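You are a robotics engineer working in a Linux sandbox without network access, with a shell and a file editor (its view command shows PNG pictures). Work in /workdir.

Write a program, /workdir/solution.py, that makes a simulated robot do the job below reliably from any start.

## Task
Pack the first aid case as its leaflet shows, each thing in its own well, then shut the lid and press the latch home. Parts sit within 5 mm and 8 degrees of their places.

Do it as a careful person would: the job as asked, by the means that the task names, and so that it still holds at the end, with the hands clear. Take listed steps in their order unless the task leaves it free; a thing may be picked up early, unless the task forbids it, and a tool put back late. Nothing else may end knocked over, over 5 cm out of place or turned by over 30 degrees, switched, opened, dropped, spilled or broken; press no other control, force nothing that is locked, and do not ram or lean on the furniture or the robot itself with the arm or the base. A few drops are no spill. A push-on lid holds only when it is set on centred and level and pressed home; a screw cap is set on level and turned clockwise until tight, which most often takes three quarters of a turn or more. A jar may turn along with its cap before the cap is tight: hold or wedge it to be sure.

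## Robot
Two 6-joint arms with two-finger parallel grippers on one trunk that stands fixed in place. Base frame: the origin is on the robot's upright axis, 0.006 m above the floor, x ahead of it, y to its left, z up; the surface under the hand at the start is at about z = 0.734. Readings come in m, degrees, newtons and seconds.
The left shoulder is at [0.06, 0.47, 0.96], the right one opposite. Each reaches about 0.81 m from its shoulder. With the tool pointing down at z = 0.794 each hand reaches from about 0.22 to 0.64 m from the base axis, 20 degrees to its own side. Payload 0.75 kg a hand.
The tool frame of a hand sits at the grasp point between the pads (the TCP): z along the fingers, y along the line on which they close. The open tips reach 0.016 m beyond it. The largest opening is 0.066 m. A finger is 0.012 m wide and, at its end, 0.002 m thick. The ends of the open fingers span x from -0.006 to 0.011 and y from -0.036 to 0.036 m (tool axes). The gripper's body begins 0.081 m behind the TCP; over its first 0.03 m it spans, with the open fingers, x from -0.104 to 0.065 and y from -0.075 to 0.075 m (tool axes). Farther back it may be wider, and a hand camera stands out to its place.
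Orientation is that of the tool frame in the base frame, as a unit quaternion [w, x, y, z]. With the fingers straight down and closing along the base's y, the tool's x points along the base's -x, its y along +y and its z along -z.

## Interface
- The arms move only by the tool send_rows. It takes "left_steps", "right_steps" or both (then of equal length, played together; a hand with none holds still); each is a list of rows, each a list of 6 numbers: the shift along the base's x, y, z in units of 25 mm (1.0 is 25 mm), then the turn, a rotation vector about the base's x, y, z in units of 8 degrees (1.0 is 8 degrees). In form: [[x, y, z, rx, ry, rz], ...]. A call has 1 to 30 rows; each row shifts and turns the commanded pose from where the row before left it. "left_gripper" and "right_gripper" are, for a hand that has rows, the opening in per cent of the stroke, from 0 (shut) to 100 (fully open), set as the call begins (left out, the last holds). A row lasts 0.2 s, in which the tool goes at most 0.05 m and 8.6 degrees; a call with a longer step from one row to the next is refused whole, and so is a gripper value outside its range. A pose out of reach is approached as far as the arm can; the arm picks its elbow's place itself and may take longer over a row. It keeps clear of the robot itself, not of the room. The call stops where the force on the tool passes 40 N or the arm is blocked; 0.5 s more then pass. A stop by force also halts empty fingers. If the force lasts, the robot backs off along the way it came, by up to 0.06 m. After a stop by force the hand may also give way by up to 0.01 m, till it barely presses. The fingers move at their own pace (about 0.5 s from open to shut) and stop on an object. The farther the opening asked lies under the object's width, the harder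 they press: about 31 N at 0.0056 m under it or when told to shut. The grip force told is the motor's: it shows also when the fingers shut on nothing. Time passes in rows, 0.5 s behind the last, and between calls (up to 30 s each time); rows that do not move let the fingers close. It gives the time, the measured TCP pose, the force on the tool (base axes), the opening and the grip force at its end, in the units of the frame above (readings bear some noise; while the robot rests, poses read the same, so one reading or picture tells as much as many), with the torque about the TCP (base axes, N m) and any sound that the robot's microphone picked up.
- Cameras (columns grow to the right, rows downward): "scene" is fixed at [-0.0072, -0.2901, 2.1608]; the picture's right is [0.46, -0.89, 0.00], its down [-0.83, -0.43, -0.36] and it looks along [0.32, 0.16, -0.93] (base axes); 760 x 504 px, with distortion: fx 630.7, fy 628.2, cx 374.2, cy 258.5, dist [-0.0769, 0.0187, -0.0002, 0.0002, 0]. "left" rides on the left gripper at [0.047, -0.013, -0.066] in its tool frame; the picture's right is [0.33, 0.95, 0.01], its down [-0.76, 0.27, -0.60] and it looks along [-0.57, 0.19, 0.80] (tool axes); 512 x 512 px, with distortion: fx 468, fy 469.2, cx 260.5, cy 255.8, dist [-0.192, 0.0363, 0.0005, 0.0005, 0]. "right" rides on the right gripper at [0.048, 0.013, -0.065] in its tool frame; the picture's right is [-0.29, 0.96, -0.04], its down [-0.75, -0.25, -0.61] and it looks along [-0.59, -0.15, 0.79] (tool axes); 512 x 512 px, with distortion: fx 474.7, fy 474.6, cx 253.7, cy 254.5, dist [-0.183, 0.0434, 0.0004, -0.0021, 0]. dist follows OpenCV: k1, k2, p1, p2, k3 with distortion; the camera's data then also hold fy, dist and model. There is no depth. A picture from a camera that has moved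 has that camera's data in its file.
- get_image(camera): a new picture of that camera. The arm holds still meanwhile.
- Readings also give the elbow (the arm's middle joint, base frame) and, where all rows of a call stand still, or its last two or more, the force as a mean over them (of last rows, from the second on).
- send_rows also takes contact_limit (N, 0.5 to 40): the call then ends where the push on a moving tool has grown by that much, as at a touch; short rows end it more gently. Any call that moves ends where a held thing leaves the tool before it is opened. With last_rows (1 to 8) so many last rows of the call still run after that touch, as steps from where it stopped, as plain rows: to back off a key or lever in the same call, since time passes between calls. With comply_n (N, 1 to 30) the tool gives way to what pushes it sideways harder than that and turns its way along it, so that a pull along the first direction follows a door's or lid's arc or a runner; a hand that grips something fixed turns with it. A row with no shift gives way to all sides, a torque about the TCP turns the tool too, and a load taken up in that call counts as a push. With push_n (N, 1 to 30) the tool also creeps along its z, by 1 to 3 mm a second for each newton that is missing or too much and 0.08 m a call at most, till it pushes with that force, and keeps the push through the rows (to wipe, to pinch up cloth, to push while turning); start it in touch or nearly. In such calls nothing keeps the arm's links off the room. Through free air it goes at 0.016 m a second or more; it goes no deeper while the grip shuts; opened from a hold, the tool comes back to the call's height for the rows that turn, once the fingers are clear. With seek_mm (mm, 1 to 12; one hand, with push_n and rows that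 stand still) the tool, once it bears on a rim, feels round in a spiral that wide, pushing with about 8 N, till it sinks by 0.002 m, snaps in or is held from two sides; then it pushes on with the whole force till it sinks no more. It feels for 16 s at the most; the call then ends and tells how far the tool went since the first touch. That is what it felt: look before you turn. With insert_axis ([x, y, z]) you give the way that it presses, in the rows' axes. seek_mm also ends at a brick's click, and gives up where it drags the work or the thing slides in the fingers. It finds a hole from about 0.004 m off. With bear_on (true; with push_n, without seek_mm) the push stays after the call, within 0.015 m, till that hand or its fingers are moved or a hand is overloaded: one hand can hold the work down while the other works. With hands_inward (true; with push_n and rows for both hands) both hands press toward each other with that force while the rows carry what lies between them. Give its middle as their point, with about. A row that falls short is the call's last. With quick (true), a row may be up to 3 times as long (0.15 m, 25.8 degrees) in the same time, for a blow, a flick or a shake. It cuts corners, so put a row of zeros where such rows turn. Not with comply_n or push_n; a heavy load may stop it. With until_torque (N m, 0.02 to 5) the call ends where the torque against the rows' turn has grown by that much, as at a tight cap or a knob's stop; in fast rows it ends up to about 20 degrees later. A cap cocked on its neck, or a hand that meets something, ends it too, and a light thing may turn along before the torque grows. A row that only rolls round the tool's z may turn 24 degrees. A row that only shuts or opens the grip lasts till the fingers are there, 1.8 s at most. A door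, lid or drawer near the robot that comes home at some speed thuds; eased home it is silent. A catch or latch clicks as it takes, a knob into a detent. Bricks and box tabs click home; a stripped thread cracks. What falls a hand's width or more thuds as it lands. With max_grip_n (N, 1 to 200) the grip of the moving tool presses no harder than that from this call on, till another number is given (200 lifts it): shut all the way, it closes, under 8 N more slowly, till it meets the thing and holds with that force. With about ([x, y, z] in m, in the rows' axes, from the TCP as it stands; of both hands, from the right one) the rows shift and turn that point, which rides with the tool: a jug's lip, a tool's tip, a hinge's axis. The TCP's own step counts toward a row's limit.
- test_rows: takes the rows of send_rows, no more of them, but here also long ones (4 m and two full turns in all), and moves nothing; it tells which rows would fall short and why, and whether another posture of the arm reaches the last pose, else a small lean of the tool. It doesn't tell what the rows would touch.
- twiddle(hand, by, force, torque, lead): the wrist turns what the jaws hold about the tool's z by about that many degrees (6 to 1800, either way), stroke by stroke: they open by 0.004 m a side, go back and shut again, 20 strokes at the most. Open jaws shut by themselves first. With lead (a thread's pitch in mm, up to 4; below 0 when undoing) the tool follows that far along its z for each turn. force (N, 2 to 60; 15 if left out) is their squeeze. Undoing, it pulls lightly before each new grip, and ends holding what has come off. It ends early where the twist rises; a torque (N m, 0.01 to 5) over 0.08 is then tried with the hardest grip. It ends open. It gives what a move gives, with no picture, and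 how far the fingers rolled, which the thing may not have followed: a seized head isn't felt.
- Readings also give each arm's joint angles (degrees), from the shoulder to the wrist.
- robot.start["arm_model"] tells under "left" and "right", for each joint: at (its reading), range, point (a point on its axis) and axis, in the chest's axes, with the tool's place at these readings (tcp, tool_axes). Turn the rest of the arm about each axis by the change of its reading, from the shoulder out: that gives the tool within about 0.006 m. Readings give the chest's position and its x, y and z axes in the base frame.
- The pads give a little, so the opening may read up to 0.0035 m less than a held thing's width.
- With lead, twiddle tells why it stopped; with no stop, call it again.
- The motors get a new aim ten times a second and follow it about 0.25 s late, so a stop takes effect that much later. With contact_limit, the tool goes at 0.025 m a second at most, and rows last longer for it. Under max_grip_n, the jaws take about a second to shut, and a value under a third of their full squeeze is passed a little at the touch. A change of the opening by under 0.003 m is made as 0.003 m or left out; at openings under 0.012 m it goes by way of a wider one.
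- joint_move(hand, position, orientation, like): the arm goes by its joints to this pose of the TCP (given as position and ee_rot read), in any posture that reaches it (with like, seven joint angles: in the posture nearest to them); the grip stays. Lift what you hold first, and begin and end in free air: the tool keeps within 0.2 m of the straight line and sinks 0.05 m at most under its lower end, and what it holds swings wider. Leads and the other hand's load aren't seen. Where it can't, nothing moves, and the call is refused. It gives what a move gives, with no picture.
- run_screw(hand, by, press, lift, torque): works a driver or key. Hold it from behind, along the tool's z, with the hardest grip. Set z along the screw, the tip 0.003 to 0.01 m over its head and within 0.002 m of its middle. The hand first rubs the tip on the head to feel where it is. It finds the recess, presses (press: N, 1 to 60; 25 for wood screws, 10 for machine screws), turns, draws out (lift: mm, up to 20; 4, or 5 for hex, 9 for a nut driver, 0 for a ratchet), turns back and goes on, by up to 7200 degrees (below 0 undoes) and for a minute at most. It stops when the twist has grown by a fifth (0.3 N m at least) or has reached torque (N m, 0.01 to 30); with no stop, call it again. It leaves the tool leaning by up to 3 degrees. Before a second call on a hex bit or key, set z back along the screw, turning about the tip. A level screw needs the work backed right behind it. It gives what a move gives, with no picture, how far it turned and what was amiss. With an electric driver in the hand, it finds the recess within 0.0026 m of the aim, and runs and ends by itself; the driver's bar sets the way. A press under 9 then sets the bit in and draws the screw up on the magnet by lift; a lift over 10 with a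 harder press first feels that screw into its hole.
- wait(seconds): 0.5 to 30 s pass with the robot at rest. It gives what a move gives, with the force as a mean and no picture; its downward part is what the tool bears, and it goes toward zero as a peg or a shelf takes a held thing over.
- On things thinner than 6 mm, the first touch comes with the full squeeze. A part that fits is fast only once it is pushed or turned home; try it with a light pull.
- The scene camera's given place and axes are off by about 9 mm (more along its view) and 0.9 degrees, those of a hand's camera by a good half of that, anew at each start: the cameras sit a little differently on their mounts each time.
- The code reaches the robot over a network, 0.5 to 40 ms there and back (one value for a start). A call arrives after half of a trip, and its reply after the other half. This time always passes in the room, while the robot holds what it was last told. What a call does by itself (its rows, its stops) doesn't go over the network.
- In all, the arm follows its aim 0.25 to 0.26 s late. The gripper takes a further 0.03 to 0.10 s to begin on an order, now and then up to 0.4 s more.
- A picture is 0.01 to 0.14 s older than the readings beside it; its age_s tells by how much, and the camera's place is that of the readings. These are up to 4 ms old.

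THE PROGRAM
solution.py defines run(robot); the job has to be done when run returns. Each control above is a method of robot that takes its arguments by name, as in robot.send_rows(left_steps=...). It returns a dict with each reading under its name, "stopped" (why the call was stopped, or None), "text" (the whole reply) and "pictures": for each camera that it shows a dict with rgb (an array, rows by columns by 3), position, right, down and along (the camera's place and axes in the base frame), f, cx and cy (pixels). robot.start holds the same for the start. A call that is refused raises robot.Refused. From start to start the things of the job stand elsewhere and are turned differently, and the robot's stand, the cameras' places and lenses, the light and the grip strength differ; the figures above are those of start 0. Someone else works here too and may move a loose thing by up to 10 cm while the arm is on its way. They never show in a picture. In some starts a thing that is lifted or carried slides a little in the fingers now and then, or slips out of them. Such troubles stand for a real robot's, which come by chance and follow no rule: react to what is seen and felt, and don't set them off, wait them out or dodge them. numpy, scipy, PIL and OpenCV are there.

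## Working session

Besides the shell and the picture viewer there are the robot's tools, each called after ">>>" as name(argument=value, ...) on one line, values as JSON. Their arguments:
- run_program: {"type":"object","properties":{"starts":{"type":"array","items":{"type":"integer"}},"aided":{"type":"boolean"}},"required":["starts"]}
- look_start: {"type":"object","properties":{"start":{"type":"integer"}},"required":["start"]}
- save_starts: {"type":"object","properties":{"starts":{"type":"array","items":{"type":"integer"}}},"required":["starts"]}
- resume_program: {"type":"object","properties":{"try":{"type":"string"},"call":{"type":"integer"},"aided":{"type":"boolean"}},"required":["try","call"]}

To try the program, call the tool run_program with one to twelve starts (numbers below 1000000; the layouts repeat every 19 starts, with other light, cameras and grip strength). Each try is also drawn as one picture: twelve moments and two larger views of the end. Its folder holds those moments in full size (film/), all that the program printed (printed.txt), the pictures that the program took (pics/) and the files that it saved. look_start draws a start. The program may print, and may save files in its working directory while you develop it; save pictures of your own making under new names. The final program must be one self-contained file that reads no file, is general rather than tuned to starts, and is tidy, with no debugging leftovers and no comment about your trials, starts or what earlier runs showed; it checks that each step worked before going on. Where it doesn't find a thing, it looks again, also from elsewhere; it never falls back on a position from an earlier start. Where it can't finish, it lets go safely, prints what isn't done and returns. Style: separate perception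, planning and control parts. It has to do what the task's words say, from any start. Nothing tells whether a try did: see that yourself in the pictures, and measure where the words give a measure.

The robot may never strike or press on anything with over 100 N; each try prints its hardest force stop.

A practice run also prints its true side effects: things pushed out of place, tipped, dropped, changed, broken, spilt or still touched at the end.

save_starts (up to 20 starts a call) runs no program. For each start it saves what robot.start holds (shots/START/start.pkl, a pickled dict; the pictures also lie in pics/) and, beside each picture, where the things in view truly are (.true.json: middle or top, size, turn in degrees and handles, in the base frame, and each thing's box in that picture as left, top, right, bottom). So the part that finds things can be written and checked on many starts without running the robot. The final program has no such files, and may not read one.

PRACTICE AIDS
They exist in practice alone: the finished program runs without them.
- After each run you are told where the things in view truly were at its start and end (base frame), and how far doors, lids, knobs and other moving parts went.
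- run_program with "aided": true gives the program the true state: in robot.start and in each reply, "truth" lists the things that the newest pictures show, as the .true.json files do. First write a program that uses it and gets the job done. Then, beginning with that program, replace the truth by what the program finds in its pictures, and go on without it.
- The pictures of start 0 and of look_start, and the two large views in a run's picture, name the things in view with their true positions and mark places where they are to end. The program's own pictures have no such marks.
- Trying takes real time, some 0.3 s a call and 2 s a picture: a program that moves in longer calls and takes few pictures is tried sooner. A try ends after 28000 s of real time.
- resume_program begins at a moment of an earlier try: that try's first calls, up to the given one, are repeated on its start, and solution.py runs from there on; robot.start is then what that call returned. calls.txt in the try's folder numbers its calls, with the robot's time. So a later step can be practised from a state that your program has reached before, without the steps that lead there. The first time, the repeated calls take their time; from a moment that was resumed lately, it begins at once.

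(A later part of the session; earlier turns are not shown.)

```bash
cd /workdir; cat src/50_plan.py
```

```text
# ==================================================================================================
# Planning
# ==================================================================================================

FAR = 0.022  # clearances beyond this count as all the same
BIG = 3000
ROOM = (Shape().block((-BIG, BIG), (-BIG, BIG), (-BIG, 0)).block((345, BIG), (-BIG, BIG), (-BIG, BIG))
        .block((-BIG, BIG), (-BIG, -595), (-BIG, BIG)).block((-120, 350), (610, BIG), (0, 25))
        .block((130, 350), (610, BIG), (0, 220)))  # the table, its two walls, the next bench with its gear
STAND = Shape().block((-400, 185), (-600, 600), (0, 835)).block((-60, 60), (-60, 60), (0, 2200))
HAND = Shape().block((-106, 75), (-76, 76), (-215, -60)).block((-30, 33), (-62, 62), (-60, 16))
PALM_SPHERES = spheres_in(PALM, 11 * MM) + [0, 0, 0, 2 * MM]
LIMB_SPHERES = {link: spheres_in(shape, 40 * MM) for link, shape in LIMBS.items()}


def other_hand(hand):
    return HANDS[hand == "left"]


def travel(a, b):
    """Roughly how far the farthest-moving part of an arm goes between two postures."""
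    return np.linalg.norm((a - b) * [0.6, 0.6, 0.42, 0.2, 0.22, 0.11], axis=-1)


def tightness(gap):
    return np.where(gap > 0, 8 * np.exp(-np.abs(gap) / 0.003), np.inf)


class Body:
    """An arm, with what it holds, as small clusters of spheres on its links."""

    SIZE = 24

    def __init__(self, world, hand, opening, load=None, limbs=True):
        fingers = [finger_points(side, opening, np.arange(16, -73, -4.4)) for side in (-1, 1)]
        lens = np.r_[world.mount(hand)[:3, 3] + [3 * MM, 0, -13 * MM], 21 * MM]
        groups = [(5, np.pad(np.reshape(fingers, (-1, 3)), ((0, 0), (0, 1)))), (5, np.vstack([PALM_SPHERES, lens]))]
        if limbs:
            groups += LIMB_SPHERES.items()
        if load is not None:
            groups.append((5, np.pad(load, ((0, 0), (0, 1)))))
        clusters = [(link, cluster) for link, spheres in groups for cluster in self._split(spheres)]
        self.hand, self.links = hand, np.array([link for link, _ in clusters])
        self.spheres = np.array([cluster for _, cluster in clusters], np.float32)
        centres = self.spheres[..., :3]
        self.middles = (centres.max(1) + centres.min(1)) / 2
        self.reaches = (np.linalg.norm(centres - self.middles[:, None], axis=-1) + self.spheres[..., 3]).max(1)

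    @classmethod
    def now(cls, world, hand):
        thing = world.load(hand)
        return cls(world, hand, world.stances[hand].opening, thing and world.points(thing, world.in_hand(thing)))

    def _split(self, spheres):
        if len(spheres) <= self.SIZE:
            return [np.resize(spheres, (self.SIZE, 4))]
        order = np.argsort(spheres[:, np.ptp(spheres[:, :3], axis=0).argmax()])
        return [cluster for half in np.array_split(spheres[order], 2) for cluster in self._split(half)]


class Obstacles:
    """The blocks of shapes, each given with its pose and scale; the table comes first."""

    def __init__(self, world, placed):
        placed = [(ROOM, shift(z=world.table) @ world.desk, 1)] + placed
        self.to_local = np.concatenate([inverse(pose @ shift(*shape.blocks[:, :3].T * scale))
                                        for shape, pose, scale in placed]).astype(np.float32)
        self.sizes = np.vstack([shape.blocks[:, 3:] * scale for shape, _, scale in placed]).astype(np.float32)

    @classmethod
    def around(cls, world, without=(), arm=None, rises=(0.0,), extra=()):
        """The room and the things in it; also an arm, as it stands and as it may rise or sink."""
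        placed = [(thing.kind.shape, world.pose(thing)) for thing in world.things
                  if thing not in without and (thing.holder not in HANDS or thing.holder == arm)]
        if world.first(CASE) not in without:
            placed += world.covers()
        placed = [(shape, pose, world.scale) for shape, pose in placed] + [(STAND, np.eye(4), 1), *extra]
        if world.leaflet:
            placed.append((*world.leaflet, 1))
        if world.unknown:
            placed.append((Shape().block((230, 950), (-900, 650), (0, world.unknown / MM)), shift(z=world.table), 1))
        if arm:
            frames = link_frames(arm, world.joints(arm))
            placed += [(shape, shift(z=rise) @ frames[link], 1) for link, shape in {**LIMBS, 5: HAND}.items() for rise in rises]
        return cls(world, placed)

    def distances(self, points):
        """From each point to each block."""
        local = points.astype(np.float32) @ self.to_local[:, :3, :3].reshape(-1, 3).T
        return block_distance(local.reshape(points.shape[:-1] + (-1, 3)) + self.to_local[:, :3, 3], self.sizes)

    def room(self, points):
        """From each point to the nearest obstacle other than the table."""
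        return self.distances(points)[..., 1:].min(-1)

    def clearance(self, body, postures):
        """The body's least distance from the obstacles, for each row of joint angles or tool pose."""
        result = np.full(len(postures), FAR)
        for first in range(0, len(postures), 100):
            part = postures[first:first + 100]
            frames = link_frames(body.hand, part) if part.ndim == 2 else np.repeat(part[:, None], 6, 1)
            frames = frames.astype(np.float32)[:, body.links]
            rough = self.distances(carry(frames, body.middles[:, None])[:, :, 0]) - body.reaches[:, None]
            row, cluster, block = np.nonzero(rough < FAR)
            spheres = body.spheres[cluster]
            local = carry(self.to_local[block] @ frames[row, cluster], spheres[..., :3])
            gaps = block_distance(local, self.sizes[block, None]) - spheres[..., 3]
            np.minimum.at(result, first + row, gaps.min(1, initial=FAR))
        return result


class MotionPlanner:
    """Postures and ways for one arm at a time."""

    def __init__(self, world):
        self.world = world
        self.random = np.random.default_rng(0)

    def strain(self, hand, q):
        """How close joint angles come to the ends of their ranges; infinite beyond them."""
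        read = q - self.world.zero(hand)
        slack = np.minimum(read - LOWEST, HIGHEST - read) / (np.array([3, 3, 9, 3, 6, 3]) * DEG)
        return np.where(slack.min(-1) > 0, 2 * np.exp(-np.maximum(slack, 0)).sum(-1), np.inf)

    def line(self, hand, start, end):
        """Joint angles along a straight way of the tool."""
        step = to_step(inverse(start) @ end)
        count = 2 + int(max(np.linalg.norm(step[:3]) / 0.012, np.linalg.norm(step[3:]) / (5 * DEG)))
        return solve_joints(hand, start @ to_pose(np.linspace(0, 1, count)[1:, None] * step))

    def way_out(self, body, obstacles, tool, least=0.03):
        """A tool pose in open space with a clear straight way to this one, or None."""
        ways = [carry(turn(2, a * DEG) @ turn(1, b * DEG), Z[None])[0] for b in (12, 30, 55) for a in range(0, 360, 45)]
        ways = np.array([Z, -tool[:3, 2], unit(Z - tool[:3, 2]), unit(Z - tool[2, 1] * tool[:3, 1])] + ways)
        lengths = np.r_[0:20:4, 20:151:10] * MM
        poses = shift(*np.moveaxis(ways[:, None] * lengths[:, None], -1, 0)) @ tool
        q = solve_joints(body.hand, poses)
        gap = obstacles.clearance(body, q.reshape(-1, 6)).reshape(q.shape[:2])
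        barred = (np.abs(q - q[0, 0]).max(-1) > 70 * DEG) | (gap < min(gap[0, 0], 0) - MM)
        risk = np.where(barred, np.inf, np.exp(-np.maximum(gap, -6 * MM) / 0.003))
        strain = self.strain(body.hand, q)
        strain[:, :4] = np.minimum(strain[:, :4], 3)
        cost = (np.cumsum(risk, 1) + 0.1 * np.maximum.accumulate(strain, 1) + lengths
                + 0.3 * (1 - ways[:, 2:]) + 100 * np.maximum(0.019 - gap, 0))
        cost[(lengths < least) | (gap < 0.007)] = np.inf
        return poses[np.unravel_index(cost.argmin(), cost.shape)] if np.isfinite(cost.min()) else None

    def opening(self, hand, obstacles, tool, openings):
        """The first of the openings that leaves the fingers room, or else the last one."""
        q, openings = solve_joints(hand, tool)[None], np.minimum(openings, STROKE)
        gaps = [obstacles.clearance(Body(self.world, hand, opening), q)[0] for opening in openings]
        return next(opening for opening, gap in zip(openings, gaps) if gap >= min(gaps[-1], 1.5 * MM + (opening - openings[-1]) / 3))

    def route(self, hand, end):
        """Postures to go through to another one, straight in joint space; None if there is no way."""
        body, start = Body.now(self.world, hand), self.world.joints(hand)
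        obstacles = Obstacles.around(self.world, arm=other_hand(hand))
        at_ends = obstacles.clearance(body, np.array([start, end]))

        def clear(a, b):
            way = np.linspace(a, b, 3 + int(travel(a, b) / 0.015))
            needed = [gap - 2 * MM + 0.1 * travel(way, q) for gap, q in zip(at_ends, (start, end))]
            return np.all(obstacles.clearance(body, way) >= np.minimum(np.minimum(*needed), 0.021))

        if clear(start, end):
            return [end]
        part = self.random.choice([0, 0, 0.25, 0.5, 0.75, 1, 1], (500, 1))
        size = self.random.uniform(0.1, 1, (500, 1)) * DEG
        vias = start + part * (end - start) + size * self.random.normal([0, -25, 5, 0, 0, 0], [15, 15, 22, 15, 20, 15], (500, 6))
        vias = vias[np.isfinite(self.strain(hand, vias))]
        vias = vias[obstacles.clearance(body, vias) >= FAR]
        firsts, lasts = [], []
        for via in vias[np.argsort(travel(vias, start) + travel(vias, end))][:160]:
            first, last = clear(start, via), clear(via, end)
            if first and last:
                return [via, end]
            firsts, lasts = firsts + [via] * int(first), lasts + [via] * int(last)
            if min(len(firsts), len(lasts)) >= 25:
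                break
        pairs = sorted(itertools.product(firsts, lasts), key=lambda p: travel(start, p[0]) + travel(*p) + travel(p[1], end))
        return next(([a, b, end] for a, b in pairs[::1 + len(pairs) // 150] if clear(a, b)), None)

    def viewpoints(self, hand, points, distance, near=None, effort=0.25, slant=(0, 50), rises=(0.0,)):
        """Postures from which the hand's camera sees much of the points, with that share, best first."""
        world, count = self.world, 4000
        lens, points = world.lenses[hand], thin_out(points, 80)
        aims = points[self.random.choice(len(points), (count, 3))].mean(1)
        angles = self.random.uniform([-180, slant[0], -180], [180, slant[1], 180], (count, 3)).T * DEG
        cameras = (shift(*aims.T) @ turn(2, angles[0]) @ turn(1, angles[1]) @ turn(2, angles[2])
                   @ shift(z=distance * self.random.uniform(0.85, 1.6, count)) @ DOWN @ turn(0, -7 * DEG))
        q = solve_joints(hand, cameras @ inverse(world.mount(hand)))
        keep = self.strain(hand, q) < 1.5
        q, cameras = q[keep], cameras[keep]
        local = carry(inverse(cameras), points)
        sharpness = np.minimum(distance / np.linalg.norm(local, axis=-1), 1)
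        seen = sharpness * lens.shows(lens.project(local)) * (local[..., 2] > 0.08) / len(points)
        loss = effort * travel(q, world.joints(hand) if near is None else near) + 0.3 * (1 + cameras[:, 2, 2])
        order = np.argsort(loss - seen.sum(1))[:500]
        obstacles = Obstacles.around(world, arm=other_hand(hand), rises=rises)
        order = order[obstacles.clearance(Body.now(world, hand), q[order]) >= FAR][:60]
        solids = world.solids(np.eye(4))
        del solids[len(world.things) + HANDS.index(hand)]
        veils = [(shape, scaled(pose, 1 / world.scale)) for shape, pose in world.covers()]
        for k in order:
            to_camera = scaled(inverse(cameras[k]), 1 / world.scale)
            for group, through in ((solids, 0.0), (veils, 0.4)):
                depth = trace([(shape, to_camera @ pose) for shape, pose in group], local[k] / local[k, :, 2:], Z)[0]
                seen[k] *= np.where(depth * world.scale > local[k, :, 2] - 3 * MM, 1, through)
        order = order[np.argsort(loss[order] - seen[order].sum(1) / seen[order].sum(1).max(initial=0.2))]
        return [(q[k], seen[k].sum()) for k in order]
```

```bash
cd /workdir; cat src/55_tasks.py
```

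```text
PICK_PLAY, PLACE_PLAY = 12 * MM, 5 * MM  # how much wider than a thing the jaws open around it
SET_DOWN = 4.0  # the cost of putting a thing down to take it up again


@dataclass
class Move:
    """One pick and place."""
    thing: Thing
    hand: str
    grip: np.ndarray  # the tool's pose in the thing's frame
    width: float
    goal: object  # a seat, or a pose on the table
    cost: float
    nudged: tuple = ()  # neighbours that the fingers may push aside


def tool_choices(grasps, symmetry, poses):
    """Pose number, grasp number, tool pose and awkwardness of every hold that points downward."""
    frames = poses[:, None] @ symmetry
    rise, cant = (frames[..., 2, :3] @ grasps.poses[:, :3, axis].T for axis in (2, 1))
    index = pose, twin, grasp = np.nonzero((rise < -0.15) & (np.abs(cant) < 0.4))
    return pose, grasp, frames[pose, twin] @ grasps.poses[grasp], 10 * cant[index] ** 2 + 1 + rise[index]


class Options:
    """All ways for the hands to hold a thing at some poses; clearances are checked on demand."""

    def __init__(self, motion, obstacles, kind, grasps, hands, poses, costs, plays):
        self.motion, self.obstacles, self.kind, self.poses = motion, obstacles, kind, poses
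        pose, grasp, tool, cost = tool_choices(grasps, kind.symmetry, poses)
        parts = []
        for hand in hands:
            wrist = tool[:, :3, 3] - WRIST * tool[:, :3, 2]
            k = np.flatnonzero(np.linalg.norm(wrist - SHOULDER[hand], axis=1) < 0.605)
            q, raised = solve_joints(hand, tool[k]), solve_joints(hand, shift(z=0.045) @ tool[k])
            glance = np.arccos(-tool[k, 2, :3] @ motion.world.mount(hand)[:3, 2])
            total = (np.maximum(motion.strain(hand, q), motion.strain(hand, raised)) + 0.8 * glance ** 2
                     + cost[k] + costs[pose[k]] + grasps.costs[grasp[k]] / 2)
            good = np.isfinite(total) & (np.abs(raised - q).max(1) < 40 * DEG)
            parts.append((k[good], np.full(good.sum(), HANDS.index(hand)), q[good], total[good]))
        k, self.hand, self.q, self.cost = (np.concatenate(column) for column in zip(*parts))
        self.pose, self.tool, self.width = pose[k], tool[k], grasps.widths[grasp[k]]
        self.hold, self.holds = 2 * grasp[k] + self.hand, 2 * len(grasps.poses)
        self.opening = np.minimum(self.width + plays[self.pose], STROKE)
        self.checked = np.zeros(len(k), bool)

    def check(self, ranking, count=300):
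        """Add the cost of clearance to the best-ranked options that lack it."""
        waiting = np.flatnonzero(~self.checked & np.isfinite(ranking))
        picks = waiting[np.argsort(ranking[waiting])[:count + self.checked.sum() // 4]]
        for hand, opening in set(zip(self.hand[picks], self.opening[picks])):
            part = picks[(self.hand[picks] == hand) & (self.opening[picks] == opening)]
            body = Body(self.motion.world, HANDS[hand], opening)
            self.cost[part] += tightness(self.obstacles.clearance(body, self.q[part]))
        self.checked[picks] = True

    def usable(self, k):
        """Is there a way out with the thing? If not, the option is struck off."""
        world = self.motion.world
        load = carry(inverse(self.tool[k]) @ self.poses[self.pose[k]], thin_out(self.kind.shape.skin, 150) * world.scale)
        if self.motion.way_out(Body(world, HANDS[self.hand[k]], self.width[k], load), self.obstacles, self.tool[k]) is None:
            self.cost[k] = np.inf
        return np.isfinite(self.cost[k])

    def cheapest(self, among=True):
        for _ in range(60):
            ranking = np.where(among, self.cost, np.inf)
            if not np.isfinite(ranking).any():
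                break
            k = ranking.argmin()
            if not self.checked[k]:
                self.check(ranking)
            elif self.usable(k):
                return k
        return None

    def chain(self, goals):
        """First pick, first place and cost of the cheapest moves from pose 0 to one of the goals."""
        for _ in range(80):
            table = np.full((len(self.poses), self.holds), np.inf)
            np.minimum.at(table, (self.pose, self.hold), self.cost)
            come, come_holding = self._spread(table, np.arange(len(table)) == 0)
            go, go_holding = self._spread(table, goals)
            picking = come[self.pose] + self.cost + go_holding[self.hold]
            placing = come_holding[self.hold] + self.cost + go[self.pose]
            ranking = np.minimum(picking, placing)
            if not np.isfinite(ranking).any():
                break
            if not self.checked[ranking < ranking.min() + 1e-6].all():
                self.check(ranking)
                continue
            pick = np.where(self.pose == 0, picking, np.inf).argmin()
            place = np.where((self.hold == self.hold[pick]) & (self.pose > 0), placing, np.inf).argmin()
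            if self.usable(pick) and self.usable(place):
                return pick, place, picking[pick]
        return None

    @staticmethod
    def _spread(table, ends):
        """Least cost between the ends and each pose, and between them and each hold."""
        poses = np.where(ends, 0, np.inf)
        for _ in range(3):
            holds = (poses[:, None] + table).min(0)
            poses = np.minimum(poses, (holds + table).min(1) + SET_DOWN)
        return poses, (poses[:, None] + table).min(0)


class PackingPlanner:
    """Decides which hand takes which thing how, and where it puts it."""

    def __init__(self, world, motion):
        self.world, self.motion = world, motion
        self.wrists = {}

    def grasps(self, kind):
        return Grasps(scaled(kind.grasps.poses, self.world.scale), kind.grasps.widths * self.world.scale, kind.grasps.costs)

    def releases(self, goal):
        """The poses at which a thing may be let go for a goal, with their costs and plays."""
        if not isinstance(goal, Seat):
            return goal[None], np.zeros(1), np.full(1, PICK_PLAY)
        poses, costs = goal.releases()
        return self.world.holder_pose(goal) @ scaled(poses, self.world.scale), costs, np.full(len(costs), PLACE_PLAY)

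    def spots(self, thing, obstacles, rests):
        """Free poses for a thing on the table, within reach of either hand or of both."""
        world, kind = self.world, thing.kind
        grid = np.mgrid[-0.31:0.2:0.015, -0.55:0.5:0.015, 0:1].reshape(3, -1).T
        places = carry(shift(z=world.table) @ world.desk, grid)
        low, high = (obstacles.room(places + height * Z) for height in (0.02, 0.11))
        low = np.minimum(low, DESK[0] + grid[:, 0] + 0.01) - np.sort(kind.shape.half)[1]
        free = np.where(low > 0.012, np.minimum(low, 0.06) / 0.06 + np.minimum(high, 0.12) / 0.24, -np.inf)
        spans = [np.linalg.norm((places - SHOULDER[hand])[:, :2], axis=1) for hand in HANDS]
        left, right = (np.maximum(np.abs(span - 0.42) - 0.12, 0) ** 2 / 0.12 ** 2 for span in spans)
        chosen = []
        for stretch, count in ((left + right, 5), (left + 0.04 * right, 2), (right + 0.04 * left, 2)):
            for _ in range(count):
                chosen.append(places[np.argmax(free - stretch)])
                free[np.linalg.norm(places - chosen[-1], axis=1) < 0.05] = -np.inf
        poses = []
        for rest in rests:
            turns = [0] if kind.round and rest[2, 2] > 0.5 else range(0, 360 if kind is TRAY else 180, 30)
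            poses += [shift(*place) @ turn(2, a * DEG) @ scaled(rest, world.scale) for place in chosen for a in turns]
        points = world.points(thing, np.array(poses), 40)
        on_desk = np.all(np.abs(carry(inverse(world.desk), points)[..., :2]) < DESK - 0.015, (1, 2))
        return np.array(poses)[on_desk & (obstacles.room(points).min(1) > 0.012)]

    def _move(self, thing, stops, goals, seat=None, nudged=()):
        """The first move of the best chain, by way of any stops, to one of the goals."""
        poses, costs, plays = goals
        here, first = self.world.pose(thing), 1 + len(stops)
        options = Options(self.motion, Obstacles.around(self.world, [thing, *nudged]), thing.kind,
                          self.grasps(thing.kind), HANDS, np.array([here, *stops, *poses]),
                          np.r_[np.zeros(first), costs], np.r_[np.full(first, PICK_PLAY), plays])
        found = options.chain(np.arange(len(options.poses)) >= first)
        if found is None:
            return None
        pick, place, cost = found
        goal = seat if seat and options.pose[place] >= first else options.poses[options.pose[place]]
        return Move(thing, HANDS[options.hand[pick]], inverse(here) @ options.tool[pick], options.width[pick], goal, cost, nudged)

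    def towards(self, thing, seat, nudged=()):
        """The next move that brings a thing nearer to its seat, or None."""
        move = self._move(thing, [], self.releases(seat), seat, nudged)
        for rests in (thing.kind.rests[:1], thing.kind.rests):
            if move and move.cost < (12 if len(rests) == 1 else 40):
                break
            stops = self.spots(thing, Obstacles.around(self.world, [thing]), rests)
            move = self._move(thing, stops, self.releases(seat), seat, nudged) or move
        return move

    def aside(self, thing, obstacles, case):
        """A move of a thing to a free spot, if it can be within reach of the hand nearest the case."""
        poses = self.spots(thing, obstacles, thing.kind.rests[:1])
        shoulder = SHOULDER["left" if case[1, 3] > 0 else "right"]
        costs = SET_DOWN * np.clip((np.linalg.norm((poses[:, :3, 3] - shoulder)[:, :2], axis=1) - 0.6) / 0.1, 0, 1)
        return self._move(thing, [], (poses, costs, np.full(len(poses), PICK_PLAY)))

    def placing(self, thing, width, goal):
        """Where to let go of a held thing, given how it sits in the hand; None if it can't be done."""
        grasp = Grasps(inverse(self.world.in_hand(thing))[None], np.array([width]), np.zeros(1))
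        options = Options(self.motion, Obstacles.around(self.world), thing.kind, grasp, [thing.holder], *self.releases(goal))
        k = options.cheapest()
        return None if k is None else options.tool[k] @ self.world.in_hand(thing)

    def _wrists(self, seat):
        """Places of the wrist in the case's frame from which a seat can be filled, with their costs."""
        if seat not in self.wrists:
            world, grasps = self.world, self.grasps(seat.kind)
            poses, costs, _ = self.releases(seat)
            placed = [(CASE.shape, world.within(CASE, np.eye(4)))] + world.covers()
            placed += [(other.kind.shape, world.seat_pose(other)) for other in SEATS[:SEATS.index(seat)]]
            obstacles = Obstacles(world, [(shape, pose, world.scale) for shape, pose in placed])
            _, grasp, tool, _ = tool_choices(grasps, seat.kind.symmetry, np.array(seat.kind.rests[:1]))
            picking = np.full(len(grasps.poses), np.inf)
            np.minimum.at(picking, grasp, (np.arccos(np.minimum(-tool[:, 2, 2], 1)) / (45 * DEG)) ** 4)
            pose, grasp, tool, cost = tool_choices(grasps, seat.kind.symmetry, poses)
            cost = cost + costs[pose] + grasps.costs[grasp] + picking[grasp]
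            some = np.argsort(cost + self.motion.random.uniform(0, 25, len(cost)))[:7000]
            tool, cost, widths = tool[some], cost[some], grasps.widths[grasp[some]]
            for width in np.unique(widths):
                body = Body(world, "left", width + PLACE_PLAY, limbs=False)
                cost[widths == width] += tightness(obstacles.clearance(body, tool[widths == width]))
            order = np.argsort(cost)[:np.isfinite(cost).sum()]
            wrists = (inverse(placed[0][1]) @ tool[order] @ shift(z=-WRIST))[:, :3, 3]
            keep = np.unique(np.round(wrists / 0.02), axis=0, return_index=True)[1]
            self.wrists[seat] = wrists[keep], cost[order][keep]
        return self.wrists[seat]

    def case_costs(self, poses):
        """For each pose of the case, roughly what it would cost to fill its empty seats."""
        world, total = self.world, np.zeros(len(poses))
        loose = [thing for thing in world.things if not thing.seat]
        for seat in SEATS:
            thing = next((thing for thing in loose if thing.kind is seat.kind), None)
            if world.filled(seat) or not thing:
                continue
            loose.remove(thing)
            wrists, costs = self._wrists(seat)
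            best = np.full(len(poses), 40.0)
            for hand in HANDS:
                span = np.linalg.norm(carry(poses, wrists) + 0.03 * Z - SHOULDER[hand], axis=-1)
                cost = (costs + np.exp(np.minimum(span - 0.588, 0.1) / 0.008)).min(1, initial=40)
                fetch = np.linalg.norm((world.pose(thing)[:3, 3] - SHOULDER[hand])[:2])
                best = np.minimum(best, cost + cost ** 2 / 12 + SET_DOWN * np.clip((fetch - 0.62) / 0.1, 0, 1))
            total += best
        return total

    def case_move(self):
        """A slide of the case to where it is easier to pack, or a move that clears the way for it.

        None if the case is best left where it is.
        """
        world, case = self.world, self.world.first(CASE)
        here = world.pose(case)
        dx, dy, spin = np.mgrid[-0.22:0.05:0.02, -0.24:0.25:0.02, -24:25:12].reshape(3, -1)
        steps = np.c_[np.c_[dx, dy, 0 * dx] @ here[:3, :3], 0 * dx, 0 * dx, spin * DEG]
        gain = self.case_costs(here[None]) - self.case_costs(here @ to_pose(steps)) - 7 - 15 * np.hypot(dx, dy) - 0.06 * np.abs(spin)
        loose = [thing for thing in world.things if thing is not case and not thing.seat]
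        placed = [(shape, pose, world.scale) for shape, pose in [(CASE_BULK, here)] + world.covers()]
        outline = np.vstack([carry(pose, thin_out(shape.skin, 60) * scale) for shape, pose, scale in placed])
        fixed, bulk = Obstacles.around(world, world.things), Obstacles(world, placed)
        points = np.array([world.points(thing, most=40) for thing in loose]).reshape(-1, 40, 3)
        plans = []
        for k in np.argsort(-gain)[:min((gain > 0).sum(), 600)]:
            way = here @ to_pose(np.linspace(0, 1, 7)[:, None] * steps[k]) @ inverse(here)
            if fixed.room(carry(way[2::2], outline)).min() < 0.025 or carry(inverse(world.desk) @ way[-1], outline[:60])[:, 0].min() < 0.02 - DESK[0]:
                continue
            gaps = bulk.distances(carry(inverse(way)[:, None], points))[..., len(ROOM.blocks):].min((2, 3))
            needed = np.minimum(gaps[0] - 3 * MM, np.r_[[0.012] * 6, 0.03][:, None])
            blockers = [thing for thing, close in zip(loose, (gaps < needed).any(0)) if close]
            plans.append((gain[k] - SET_DOWN * len(blockers), way, blockers))
        stuck = []
        for worth, way, blockers in sorted(plans, key=lambda plan: -plan[0])[:60]:
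            move = worth > 0 and not set(blockers) & set(stuck) and self._slide(case, way[::3] @ here)
            if move and blockers:
                obstacles = Obstacles.around(world, blockers[:1], extra=[(shape, step @ pose, scale) for shape, pose, scale in placed for step in way[2::2]])
                move = self.aside(blockers[0], obstacles, move.goal)
                stuck += blockers[:1]
            if move:
                return move
        return None

    def _slide(self, case, poses):
        """The hold by which one hand can slide the case through the poses."""
        options = Options(self.motion, Obstacles.around(self.world), CASE, self.grasps(CASE), HANDS, poses,
                          np.zeros(len(poses)), np.full(len(poses), PICK_PLAY))
        options.check(np.where(options.pose == 0, options.cost, np.inf), 2000)
        options.obstacles = Obstacles.around(self.world, [thing for thing in self.world.things if thing is case or thing.seat])
        options.check(options.cost, 2000)
        table = np.full((len(poses), options.holds), np.inf)
        table[options.pose, options.hold] = options.cost
        ranking = np.where(options.pose == 0, table.sum(0)[options.hold], np.inf)
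        if not np.isfinite(ranking).any():
            return None
        k = ranking.argmin()
        return Move(case, HANDS[options.hand[k]], inverse(poses[0]) @ options.tool[k], options.width[k], poses[-1], ranking[k])
```

```bash
cd /workdir; cat dev/lib.py dev/data.py dev/rec.py dev/harness.py dev/t_find.py solution.py; sed -n 1,20p dev/ba.py; ls runs/009_start39 runs/009_start39/ck; head -c 5000 runs/009_start39/log.txt
```

```text
import sys,os,pickle,time,json,glob,functools
os.environ['OMP_NUM_THREADS']=os.environ['OPENBLAS_NUM_THREADS']='1'
for _f in sorted(glob.glob('/workdir/src/*.py')): exec(compile(open(_f).read(),_f,'exec'))
np.set_printoptions(suppress=True,linewidth=200,precision=3)
SC=[1.0339,1.0125,0.9924,0.969,0.973,0.9887,0.9441,0.9869,0.939,0.9576,1.0191,0.9761,0.9829,0.9842,0.9451,0.9663,0.9483,0.971,0.9623]
exec(open('/workdir/dev/data.py').read())
exec(open('/workdir/dev/rec.py').read())
exec(compile(open('/workdir/dev/harness.py').read(),'harness','exec'))
import glob
def all_pics(pats=('runs/005_*','runs/006_*','runs/004_*')):
    for pat in pats:
        for d in sorted(glob.glob('/workdir/'+pat)):
            s=int(d.split('start')[-1]); st,log=pickle.load(open(d+'/log.pkl','rb'))
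            for i,l in enumerate(log):
                if l['kind']=='pic' and l['h']!='scene': yield s,i,st,l
def truth_pose(t):
    if 'corners' in t:
        c=np.array(t['corners']); e=[c[1]-c[0]+c[2]-c[3],c[2]-c[1]+c[3]-c[0]]; a=max(e,key=np.linalg.norm); L=np.linalg.norm(a)/2
        return shift(*t['centre'])@turn(2,heading(a))@turn(1,np.pi/2)@shift(0,0,-L/2)
    return shift(t['centre'][0],t['centre'][1],t['foot_top_z'][0])@turn(2,t['yaw']*DEG)
import functools
@functools.cache
def truths(s):
    T={}
    for c in('scene','left','right'):
        for t in json.load(open(f'/workdir/shots/{s%19}/pics/000_{c}.true.json'))['things']: T[t['name'],tuple(t['centre'])]=t
    return list(T.values())
KINDS={k.name:k for k in (CASE,TRAY,POT,REEL,WHITE_CARTON,PURPLE_CARTON,YELLOW_CARTON,SALINE,ANTISEPTIC,LONG_BANDAGE,SHORT_BANDAGE)}
def item_pose(t,s):
    k=KINDS[t['name']]
    if 'corners' in t:
        c=np.array(t['corners']); a=max([c[1]-c[0]+c[2]-c[3],c[2]-c[1]+c[3]-c[0]],key=np.linalg.norm)
        return shift(*t['centre'])@turn(2,heading(a))@turn(1,np.pi/2)
    return truth_pose(t)@scaled(k.rests[0],SC[s%19])
def campose(c):
    T=np.eye(4); T[:3,:3]=Rotation.from_matrix(np.array([c['right'],c['down'],c['along']]).T).as_matrix(); T[:3,3]=c['position']; return T
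def rpose(o,h):
    T=shift(*o[h+'_position']); T[:3,:3]=Rotation.from_quat(o[h+'_ee_rot'],scalar_first=True).as_matrix(); return T
def true_world(s):
    st=pickle.load(open(f'/workdir/shots/{s%19}/start.pkl','rb'))
    w=World(st); w.stances={h:Stance(np.radians([12,-25,85,0,110,0])*MIRROR[h],np.zeros(6),STROKE) for h in HANDS}
    T=truths(s); w.state[SCALE]=SC[s%19]; w.state[HEIGHT]=np.median([t['foot_top_z'][0] for t in T if 'foot_top_z' in t])
    for t in T:
        if t['name'] in KINDS: w.add(KINDS[t['name']],item_pose(t,s),doubt(1,1,.3,.3,.3,1))
    return w
class Recorder:
    """wraps the robot and logs every call (pictures as png bytes)"""
    def __init__(s,r):
        s.r=r; s.start=r.start; s.Refused=r.Refused; s.f=open('rec.pkl','wb'); s.n=0; pickle.dump(('start',{},s.pack(r.start)),s.f)
    def pack(s,o):
        o=dict(o); o['pictures']={c:{**p,'rgb':cv2.imencode('.png',p['rgb'],[cv2.IMWRITE_PNG_COMPRESSION,1])[1]} for c,p in (o.get('pictures') or {}).items()}; return o
    def note(s,name,data): pickle.dump(('note',name,data),s.f); s.f.flush()
    def __getattr__(s,name):
        def call(**kw):
            o=getattr(s.r,name)(**kw); s.n+=1; pickle.dump((name,kw,s.pack(o)),s.f); s.f.flush(); return o
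        return call
def records(d):
    f=open(f'/workdir/runs/{d}/rec.pkl','rb')
    while True:
        try: n,kw,o=pickle.load(f)
        except EOFError: return
        if n!='note':
            for p in o['pictures'].values(): p['rgb']=cv2.imdecode(p['rgb'],1)
        yield n,kw,o
def replay(d):
    """yields (world, view, note) with things started from the truth"""
    lay=int(d.split('start')[1])%19
    class R:
        def get_image(s,camera): return s.o
    r=R()
    for n,kw,o in records(d):
        if n=='start':
            w=World(o); E=Eyes(r,w); T=truths(lay); w.state[SCALE]=SC[lay]; w.covariance[SCALE,SCALE]=1e-8; w.state[HEIGHT]=np.median([t['foot_top_z'][0] for t in T if 'foot_top_z' in t])
            for t in T:
                if t['name'] in KINDS: w.add(KINDS[t['name']],item_pose(t,lay),doubt(.5,.5,3 if t['name']==CASE.name else .3,.1,.1,1))
        elif n=='get_image': r.o=o; v=E.take(kw['camera'])
        elif n=='note': yield w,v,o
        elif 'left_position' in o:
            for h in HANDS: w.move(h,read_joints(o,h),o[h+'_width'])
def old_records(d):
    st,log=pickle.load(open(f'/workdir/runs/{d}/log.pkl','rb')); yield 'start',{},st
    for l in log:
        if l['kind']!='pic':
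            if 'o' in l: yield 'send_rows',{},l['o']
        elif l['h']!='scene': yield 'get_image',dict(camera=l['h']),dict(pictures={l['h']:l['pic']}); yield 'note','view',dict(tag=l.get('tag'))
_records=records
def records(d): return _records(d) if os.path.exists(f'/workdir/runs/{d}/rec.pkl') else old_records(d)
def calibrated(d):
    """world (with truth things) and views of a run, calibrated; cached"""
    V=[]
    for w,v,o in replay(d): V.append(v); v.picture._smooth=None
    f=f'/workdir/tmp/cal_{d}.pkl'
    if not os.path.exists(f):
        for rep in range(2):
            for v in V:
                for h in HANDS: w.forget_drift(h)
                for t in w.things:
                    if t.kind in(CASE,TRAY) or rep:
                        m=w.match(v,t)
                        if m and m.score>.4 and m.count>(300,80)[rep]: w.absorb(v,t,m)
                v.picture._smooth=None
        for h in HANDS: w.forget_drift(h)
        pickle.dump((w.state,w.covariance),open(f,'wb'))
    w.state,w.covariance=pickle.load(open(f,'rb')); return w,V
SURVEYS=[d[14:] for d in sorted(glob.glob('/workdir/runs/006_*'))]
import io,traceback
class Pk(pickle.Pickler):
    def persistent_id(s,o):
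        if isinstance(o,Kind): return ('k',o.name)
        if isinstance(o,Seat): return ('s',SEATS.index(o))
        if isinstance(o,type) and globals().get(o.__name__) is o: return ('c',o.__name__)
        if isinstance(o,Recorder): return ('r',0)
class Up(pickle.Unpickler):
    def persistent_load(s,p): return {'k':KINDS,'s':SEATS,'c':globals(),'r':[getattr(s,'robot',None)]}[p[0]][p[1]]
def dumps(o): f=io.BytesIO(); Pk(f).dump(o); return f.getvalue()
def loads(b,robot=None): u=Up(io.BytesIO(b)); u.robot=robot; return u.load()
def snap(w):
    L=w.lenses; w.lenses=None; b=dumps(w); w.lenses=L; return b
class G: log=None; r=None; job=None; pic=0
def log(*a):
    if G.log: print(f'[{G.r.n}]',*a,file=G.log,flush=True)
def mm(v): return ' '.join(f'{x*1e3:.1f}' for x in v)
def dg(v): return ' '.join(f'{x/DEG:.1f}' for x in v)
def st6(T): s=to_step(T); return f'({mm(s[:3])} | {dg(s[3:])})'
def short(k): return {'small':k.name[6:10],'first':'case','lift ':'tray','plast':'reel','red b':'pot'}.get(k.name[:5],k.name[:5].strip())
def hook(cls,name):
    def deco(f):
        old=getattr(cls,name); setattr(cls,name,lambda s,*a,**k:f(old,s,*a,**k))
    return deco
def install():
    @hook(Eyes,'take')
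    def _(old,s,hand):
        v=old(s,hand); G.r.note('view',dict(n=G.r.n,world=snap(s.world),gain=v.picture.gain.copy(),tag=sys._getframe(2).f_code.co_name)); log('PIC',hand,[f.name for f in traceback.extract_stack()[:-2] if '70_' in f.filename or '80_' in f.filename][-3:]); return v
    @hook(Eyes,'examine')
    def _(old,s,v,t,*a):
        m=old(s,v,t,*a)
        if m and sys._getframe(2).f_code.co_name!='_try': log(f'   {short(t.kind)} sc {m.score:.2f} col {m.colour:.2f} sh {m.share:.2f} n {m.count} sur {m.surprise:.1f}')
        return m
    @hook(Arm,'follow')
    def _(old,s,legs,*a,**k):
        q0=s.world.stances[s.hand].q; T0=s.world.tool(s.hand)
        try: old(s,legs,*a,**k)
        finally:
            T=tool_pose(s.hand,legs[-1][-1]); W=s.world.tool(s.hand); who=sys._getframe(3).f_code.co_name
            if who not in('look_at','park'): log(' move',s.hand[0],who,'by',mm(T[:3,3]-T0[:3,3]),'miss',mm(W[:3,3]-T[:3,3]),'|',dg(to_step(W@inverse(T))[3:]),'F',np.round(s.reply[s.hand+'_force']),'w',s.reply[s.hand+'_width'],s.reply['stopped'] or '',s.reply.get('sound') or '')
            G.r.note('follow',dict(h=s.hand,who=who,q0=q0,goal=legs[-1][-1],got=s.world.joints(s.hand),lead=s.lead))
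    @hook(Arm,'grip')
    def _(old,s,o,*a,**k):
        r=old(s,o,*a,**k); log(f' grip {s.hand[0]} {o*1e3:.1f} -> {r*1e3:.1f}',s.reply[s.hand+'_gripper_force'],s.reply.get('sound') or ''); return r
    @hook(Packer,'inspect_load')
    def _(old,s,h,*a):
        t=s.world.load(h); b=s.world.in_hand(t); r=old(s,h,*a); log(' load shift',st6(shift(*-PAD)@s.world.in_hand(t)@inverse(b)@shift(*PAD))); return r
    @hook(Packer,'witness')
    def _(old,s,h,seat,*a):
        w=s.world; t=w.load(h); f=lambda:inverse(w.holder_pose(seat))@w.pose(t); b=f(); r=old(s,h,seat,*a); log(' witness shift',mm(f()[:3,3]-b[:3,3]),'|',dg(to_step(f()@inverse(b))[3:])); return r
    @hook(Packer,'let_go')
    def _(old,s,m,seat):
        w=s.world
        if seat: H=inverse(w.holder_pose(seat)); log(' release at',mm((H@w.pose(m.thing)-H@w.seat_pose(seat))[:3,3]),dg([twist(m.thing.kind,w.pose(m.thing),w.seat_pose(seat))]),'tilt',dg([np.arccos(-w.tool(m.hand)[2,2])]))
        return old(s,m,seat)
    @hook(Packer,'carry_out')
    def _(old,s,m):
        w=s.world; checkpoint(); txt=f'{short(m.thing.kind)} {m.hand[0]} {"seat" if isinstance(m.goal,Seat) else "spot"} c{m.cost:.0f}'; log('MOVE',txt,'grip',st6(m.grip),'cpu',round(time.process_time())); n=G.r.n
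        try: old(s,m)
        finally:
            if isinstance(m.goal,Seat) and m.thing in w.things: H=inverse(w.holder_pose(m.goal)); txt+=' ['+mm((H@w.pose(m.thing)-H@w.seat_pose(m.goal))[:3,3])+' / '+dg([twist(m.thing.kind,w.pose(m.thing),w.seat_pose(m.goal))])+']'
            log('DONE',txt,repr(sys.exc_info()[1] or ''))
def checkpoint():
    os.makedirs('ck',exist_ok=True); import zlib; open(f'ck/{G.r.n}.pkl','wb').write(zlib.compress(dumps(G.job),1))
def load_job(d,n,robot=None):
    import zlib; return loads(zlib.decompress(open(f'/workdir/runs/{d}/ck/{n}.pkl','rb').read()),robot)
def begin(robot,resume=None):
    G.r=Recorder(robot); G.log=open('log.txt','w'); install()
    if resume: G.job=load_job(*resume,G.r); G.r.n=resume[1]
    else: G.job=Job(G.r)
    return G.job
def views_of(d,want=None):
    """(call number, world before the view was used, view, reply)"""
    for n,kw,o in records(d):
        if n=='get_image': last=o; h=kw['camera']
        elif n=='note' and kw=='view' and (want is None or o['n'] in want):
            w=loads(o['world']); p=Picture(last['pictures'][h]); p.hide_fingers(w.mount(h),w.stances[h].opening); p.gain=o['gain']; v=View(h,p,w.stances,classify(p)); v.tag=o['tag']; yield o['n'],w,v,last
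            if want is not None and o['n']>=max(want): return
exec(open('/workdir/dev/lib.py').read())
for d in SURVEYS[int(sys.argv[1])::2]:
    w,V=calibrated(d); true=[(t.kind,w.pose(t)) for t in w.things]; tz=w.table
    w.things=w.all(CASE); E=Eyes(None,w); F=Finder(w,E); t0=time.time(); print(d,end='')
    F.desk(V); F.leaflet(V); print('  desk',w.desk[:2,3],round(heading(w.desk[:3,0])/DEG,1),'leaf',w.leaflet[1][:2,3],round(heading(w.leaflet[1][:3,0])/DEG,1),w.leaflet[0].half[1].round(3)*2,round(time.time()-t0)); t0=time.time()
    found=F.things([s.kind for s in SEATS],V,doubt(4,4,.4,.3,.3,6)); print('  found',len(found),round(time.time()-t0),[round(min(offset(t.kind,w.pose(t),p) for k,p in true if k is t.kind)*1e3) for t in found])
    good=[(k.name[:9],round(max([m for m,q,kk in F.trials if kk is k and offset(k,p,q)<.018],default=0)*100)) for k,p in true if k is not CASE]
    bad=sorted([(round(m*100),kk.name[:9]) for m,q,kk in F.trials if min(offset(kk,p,q) for k,p in true if k is kk)>.018])[::-1][:3]
    print('  ',sorted(good,key=lambda g:g[1])[:3],bad,flush=True)
exec(open('/workdir/dev/lib.py').read())
def run(robot):
    job=begin(robot); w=job.world
    try: job.survey.begin()
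    finally: checkpoint(); print(len(w.things),G.r.n,round(time.process_time()))
exec(open('/workdir/dev/lib.py').read())
def campose(c):
    T=np.eye(4); T[:3,:3]=Rotation.from_matrix(np.array([c['right'],c['down'],c['along']]).T).as_matrix(); T[:3,3]=c['position']; return T
def load(starts,name,tag):
    V=[]
    for s in starts:
        st,log=pickle.load(open(f'/workdir/runs/005_start{s}/log.pkl','rb'))
        t=[t for t in st['truth'] if t['name']==name][0]
        B=shift(t['centre'][0],t['centre'][1],t['foot_top_z'][0])@turn(2,t['yaw']*DEG)
        for i,l in enumerate(log):
            if l.get('tag')==tag:
                T=scaled(inverse(campose(l['pic']))@B,1/SC[s%19]); V.append(dict(s=s,i=i,h=l['h'],pic=Picture(l['pic']),T0=T,T=T.copy(),B=B,cam=campose(l['pic']),o=l['o']))
    return V
def spread_cam(T,t,r):
    J=np.array([to_step(inverse(T)@to_pose(np.eye(6)[k]*1e-4)@T)/1e-4 for k in range(6)]).T
    return J*np.r_[[t]*3,[r]*3]
def draw(v,shape,z=2,others=[]):
    im=cv2.resize(v['pic'].raw[...,::-1],None,fx=z,fy=z,interpolation=cv2.INTER_CUBIC)
    m=EdgeMatch(v['pic'],shape,v['T'],others,v['T'][:3,2],np.zeros((6,6)),3000); m.refine(np.zeros(6),np.zeros(6),np.eye(6)*1e-9)
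    for p,w in zip(m.pixels,m.weight): cv2.circle(im,tuple(int(x) for x in ((p+.5)*z-.5)*16),16,(0,int(255*min(1,w*2)),int(255*(1-min(1,w*2)))),-1,cv2.LINE_AA,4)
runs/009_start39:
calls.txt
ck
film
film.png
log.txt
pics
printed.txt
rec.pkl
solution.py

runs/009_start39/ck:
306.pkl
[1]  move l begin by 0.0 -0.0 92.4 miss 0.1 0.1 -3.3 | 0.3 0.3 0.1 F [-7. 12. -9.] w 0.0659  
[2]  move r begin by 0.0 0.0 87.0 miss -0.0 0.4 -3.2 | -0.6 0.5 -0.1 F [ -9. -12. -10.] w 0.0659  
[6] PIC right ['begin', 'sweep', 'look_at']
[6]    case sc 0.72 col 0.92 sh 0.51 n 600 sur 2.2
[9] PIC right ['begin', 'calibrate', 'look_at']
[9]    case sc 0.72 col 0.91 sh 0.92 n 600 sur 2.6
[11] PIC right ['begin', 'calibrate', 'look_at']
[11]    case sc 0.72 col 0.92 sh 0.98 n 600 sur 1.5
[13] PIC right ['begin', 'calibrate', 'look_at']
[13]    case sc 0.70 col 0.92 sh 0.99 n 600 sur 0.8
[16] PIC right ['begin', 'calibrate', 'look_at']
[16]    case sc 0.72 col 0.94 sh 0.91 n 600 sur 1.7
[18] PIC right ['begin', 'calibrate', 'look_at']
[18]    case sc 0.72 col 0.92 sh 0.99 n 600 sur 0.5
[21] PIC left ['begin', 'calibrate', 'look_at']
[21]    case sc 0.64 col 0.96 sh 0.99 n 600 sur 1.6
[23] PIC left ['begin', 'calibrate', 'look_at']
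[23]    case sc 0.65 col 0.93 sh 1.00 n 600 sur 1.3
[25] PIC left ['begin', 'calibrate', 'look_at']
[25]    case sc 0.62 col 0.96 sh 0.96 n 600 sur 0.6
[28] PIC left ['begin', 'calibrate', 'look_at']
[28]    case sc 0.66 col 0.94 sh 0.80 n 600 sur 0.5
[30] PIC left ['begin', 'calibrate', 'look_at']
[30]    case sc 0.58 col 0.95 sh 1.00 n 600 sur 0.9
[34] PIC left ['begin', 'sweep', 'look_at']
[37] PIC right ['begin', 'sweep', 'look_at']
[40] PIC left ['begin', 'sweep', 'look_at']
[43] PIC right ['begin', 'sweep', 'look_at']
[46] PIC left ['begin', 'sweep', 'look_at']
[49] PIC right ['begin', 'sweep', 'look_at']
[52] PIC left ['begin', 'sweep', 'look_at']
[55] PIC right ['begin', 'sweep', 'look_at']
[57] PIC right ['search', 'make_sure', 'look_at']
[57]    reel sc 0.02 col 0.21 sh 1.00 n 150 sur 1.5
[57]    white sc 0.25 col 1.00 sh 0.10 n 59 sur 3.0
[57]    pot sc 0.07 col 0.30 sh 1.00 n 187 sur 1.3
[59] PIC right ['search', 'make_sure', 'look_at']
[59]    reel sc 0.03 col 0.24 sh 1.00 n 152 sur 1.3
[59]    white sc 0.15 col 0.61 sh 0.59 n 164 sur 3.1
[59]    pot sc 0.12 col 0.43 sh 1.00 n 188 sur 2.5
[61] PIC right ['search', 'make_sure', 'look_at']
[61]    white sc 0.23 col 0.88 sh 1.00 n 200 sur 3.1
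[63] PIC right ['search', 'make_sure', 'look_at']
[63]    white sc 0.45 col 1.00 sh 1.00 n 280 sur 4.0
[63]    pot sc 0.37 col 0.87 sh 0.13 n 33 sur 1.1
[65] PIC right ['search', 'make_sure', 'look_at']
[65]    pot sc 0.08 col 0.55 sh 1.00 n 177 sur 2.1
[67] PIC right ['search', 'make_sure', 'look_at']
[67]    pot sc 0.09 col 0.53 sh 1.00 n 180 sur 2.2
[70] PIC right ['search', 'make_sure', 'look_at']
[70]    case sc 0.70 col 0.95 sh 0.06 n 48 sur 2.4
[70]    reel sc 0.15 col 0.64 sh 1.00 n 152 sur 1.3
[72] PIC right ['search', 'make_sure', 'look_at']
[72]    case sc 0.72 col 0.98 sh 0.14 n 129 sur 1.8
[72]    reel sc 0.21 col 0.81 sh 1.00 n 151 sur 3.1
[75] PIC left ['search', 'make_sure', 'look_at']
[75]    anti sc 0.05 col 0.62 sh 1.00 n 254 sur 1.8
[75]    long sc 0.12 col 0.26 sh 1.00 n 197 sur 2.3
[75]    short sc 0.28 col 0.83 sh 0.97 n 127 sur 2.8
[77] PIC left ['search', 'make_sure', 'look_at']
[77]    anti sc 0.05 col 0.63 sh 1.00 n 255 sur 1.7
[77]    long sc 0.13 col 0.35 sh 1.00 n 197 sur 2.6
[77]    short sc 0.26 col 0.83 sh 1.00 n 135 sur 2.1
[79] PIC left ['search', 'make_sure', 'look_at']
[79]    case sc 0.69 col 0.97 sh 0.09 n 77 sur 1.4
[79]    yello sc 0.24 col 0.70 sh 1.00 n 265 sur 1.5
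[79]    sali sc 0.06 col 0.22 sh 1.00 n 257 sur 1.4
[79]    long sc 0.22 col 0.90 sh 0.89 n 167 sur 2.7
[81] PIC left ['search', 'make_sure', 'look_at']
[81]    yello sc 0.16 col 0.66 sh 1.00 n 265 sur 1.5
[81]    sali sc 0.05 col 0.17 sh 0.95 n 235 sur 1.4
[81]    long sc 0.06 col 0.00 sh 0.15 n 26 sur 0.7
[81]    long sc 0.10 col 0.57 sh 0.48 n 108 sur 3.3
[81]    long sc 0.15 col 0.71 sh 0.14 n 32 sur 0.2
[83] PIC left ['search', 'make_sure', 'look_at']
[83]    sali sc 0.11 col 0.31 sh 1.00 n 252 sur 1.0
[83]    short sc 0.09 col 0.09 sh 1.00 n 158 sur 1.4
[83]    long sc 0.20 col 0.95 sh 1.00 n 187 sur 1.1
[83]    purpl sc 0.12 col 0.55 sh 1.00 n 187 sur 1.4
[85] PIC left ['search', 'make_sure', 'look_at']
[85]    sali sc 0.12 col 0.36 sh 1.00 n 242 sur 1.1
[85]    short sc 0.05 col 0.04 sh 0.16 n 43 sur 0.8
[85]    long sc 0.20 col 0.96 sh 1.00 n 185 sur 1.7
[85]    long sc 0.36 col 0.77 sh 0.44 n 95 sur 2.9
[87] PIC left ['search', 'make_sure', 'look_at']
[87]    long sc 0.21 col 0.95 sh 1.00 n 203 sur 2.4
[87]    short sc 0.10 col 0.12 sh 1.00 n 148 sur 1.3
[87]    long sc 0.24 col 0.79 sh 1.00 n 188 sur 2.8
[87]    long sc 0.03 col 0.00 sh 0.17 n 49 sur 0.3
[87]    purpl sc 0.26 col 0.94 sh 1.00 n 142 sur 3.9
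[89] PIC left ['search', 'make_sure', 'look_at']
[89]    long sc 0.13 col 0.62 sh 1.00 n 184 sur 0.8
[89]    short sc 0.05 col 0.19 sh 1.00 n 159 sur 1.9
[89]    long sc 0.19 col 0.56 sh 0.54 n 101 sur 2.4
[89]    purpl sc 0.10 col 0.60 sh 1.00 n 190 sur 1.4
[91] PIC left ['search', 'make_sure', 'look_at']
[91]    short sc 0.09 col 0.10 sh 0.95 n 136 sur 2.0
[91]    long s
```

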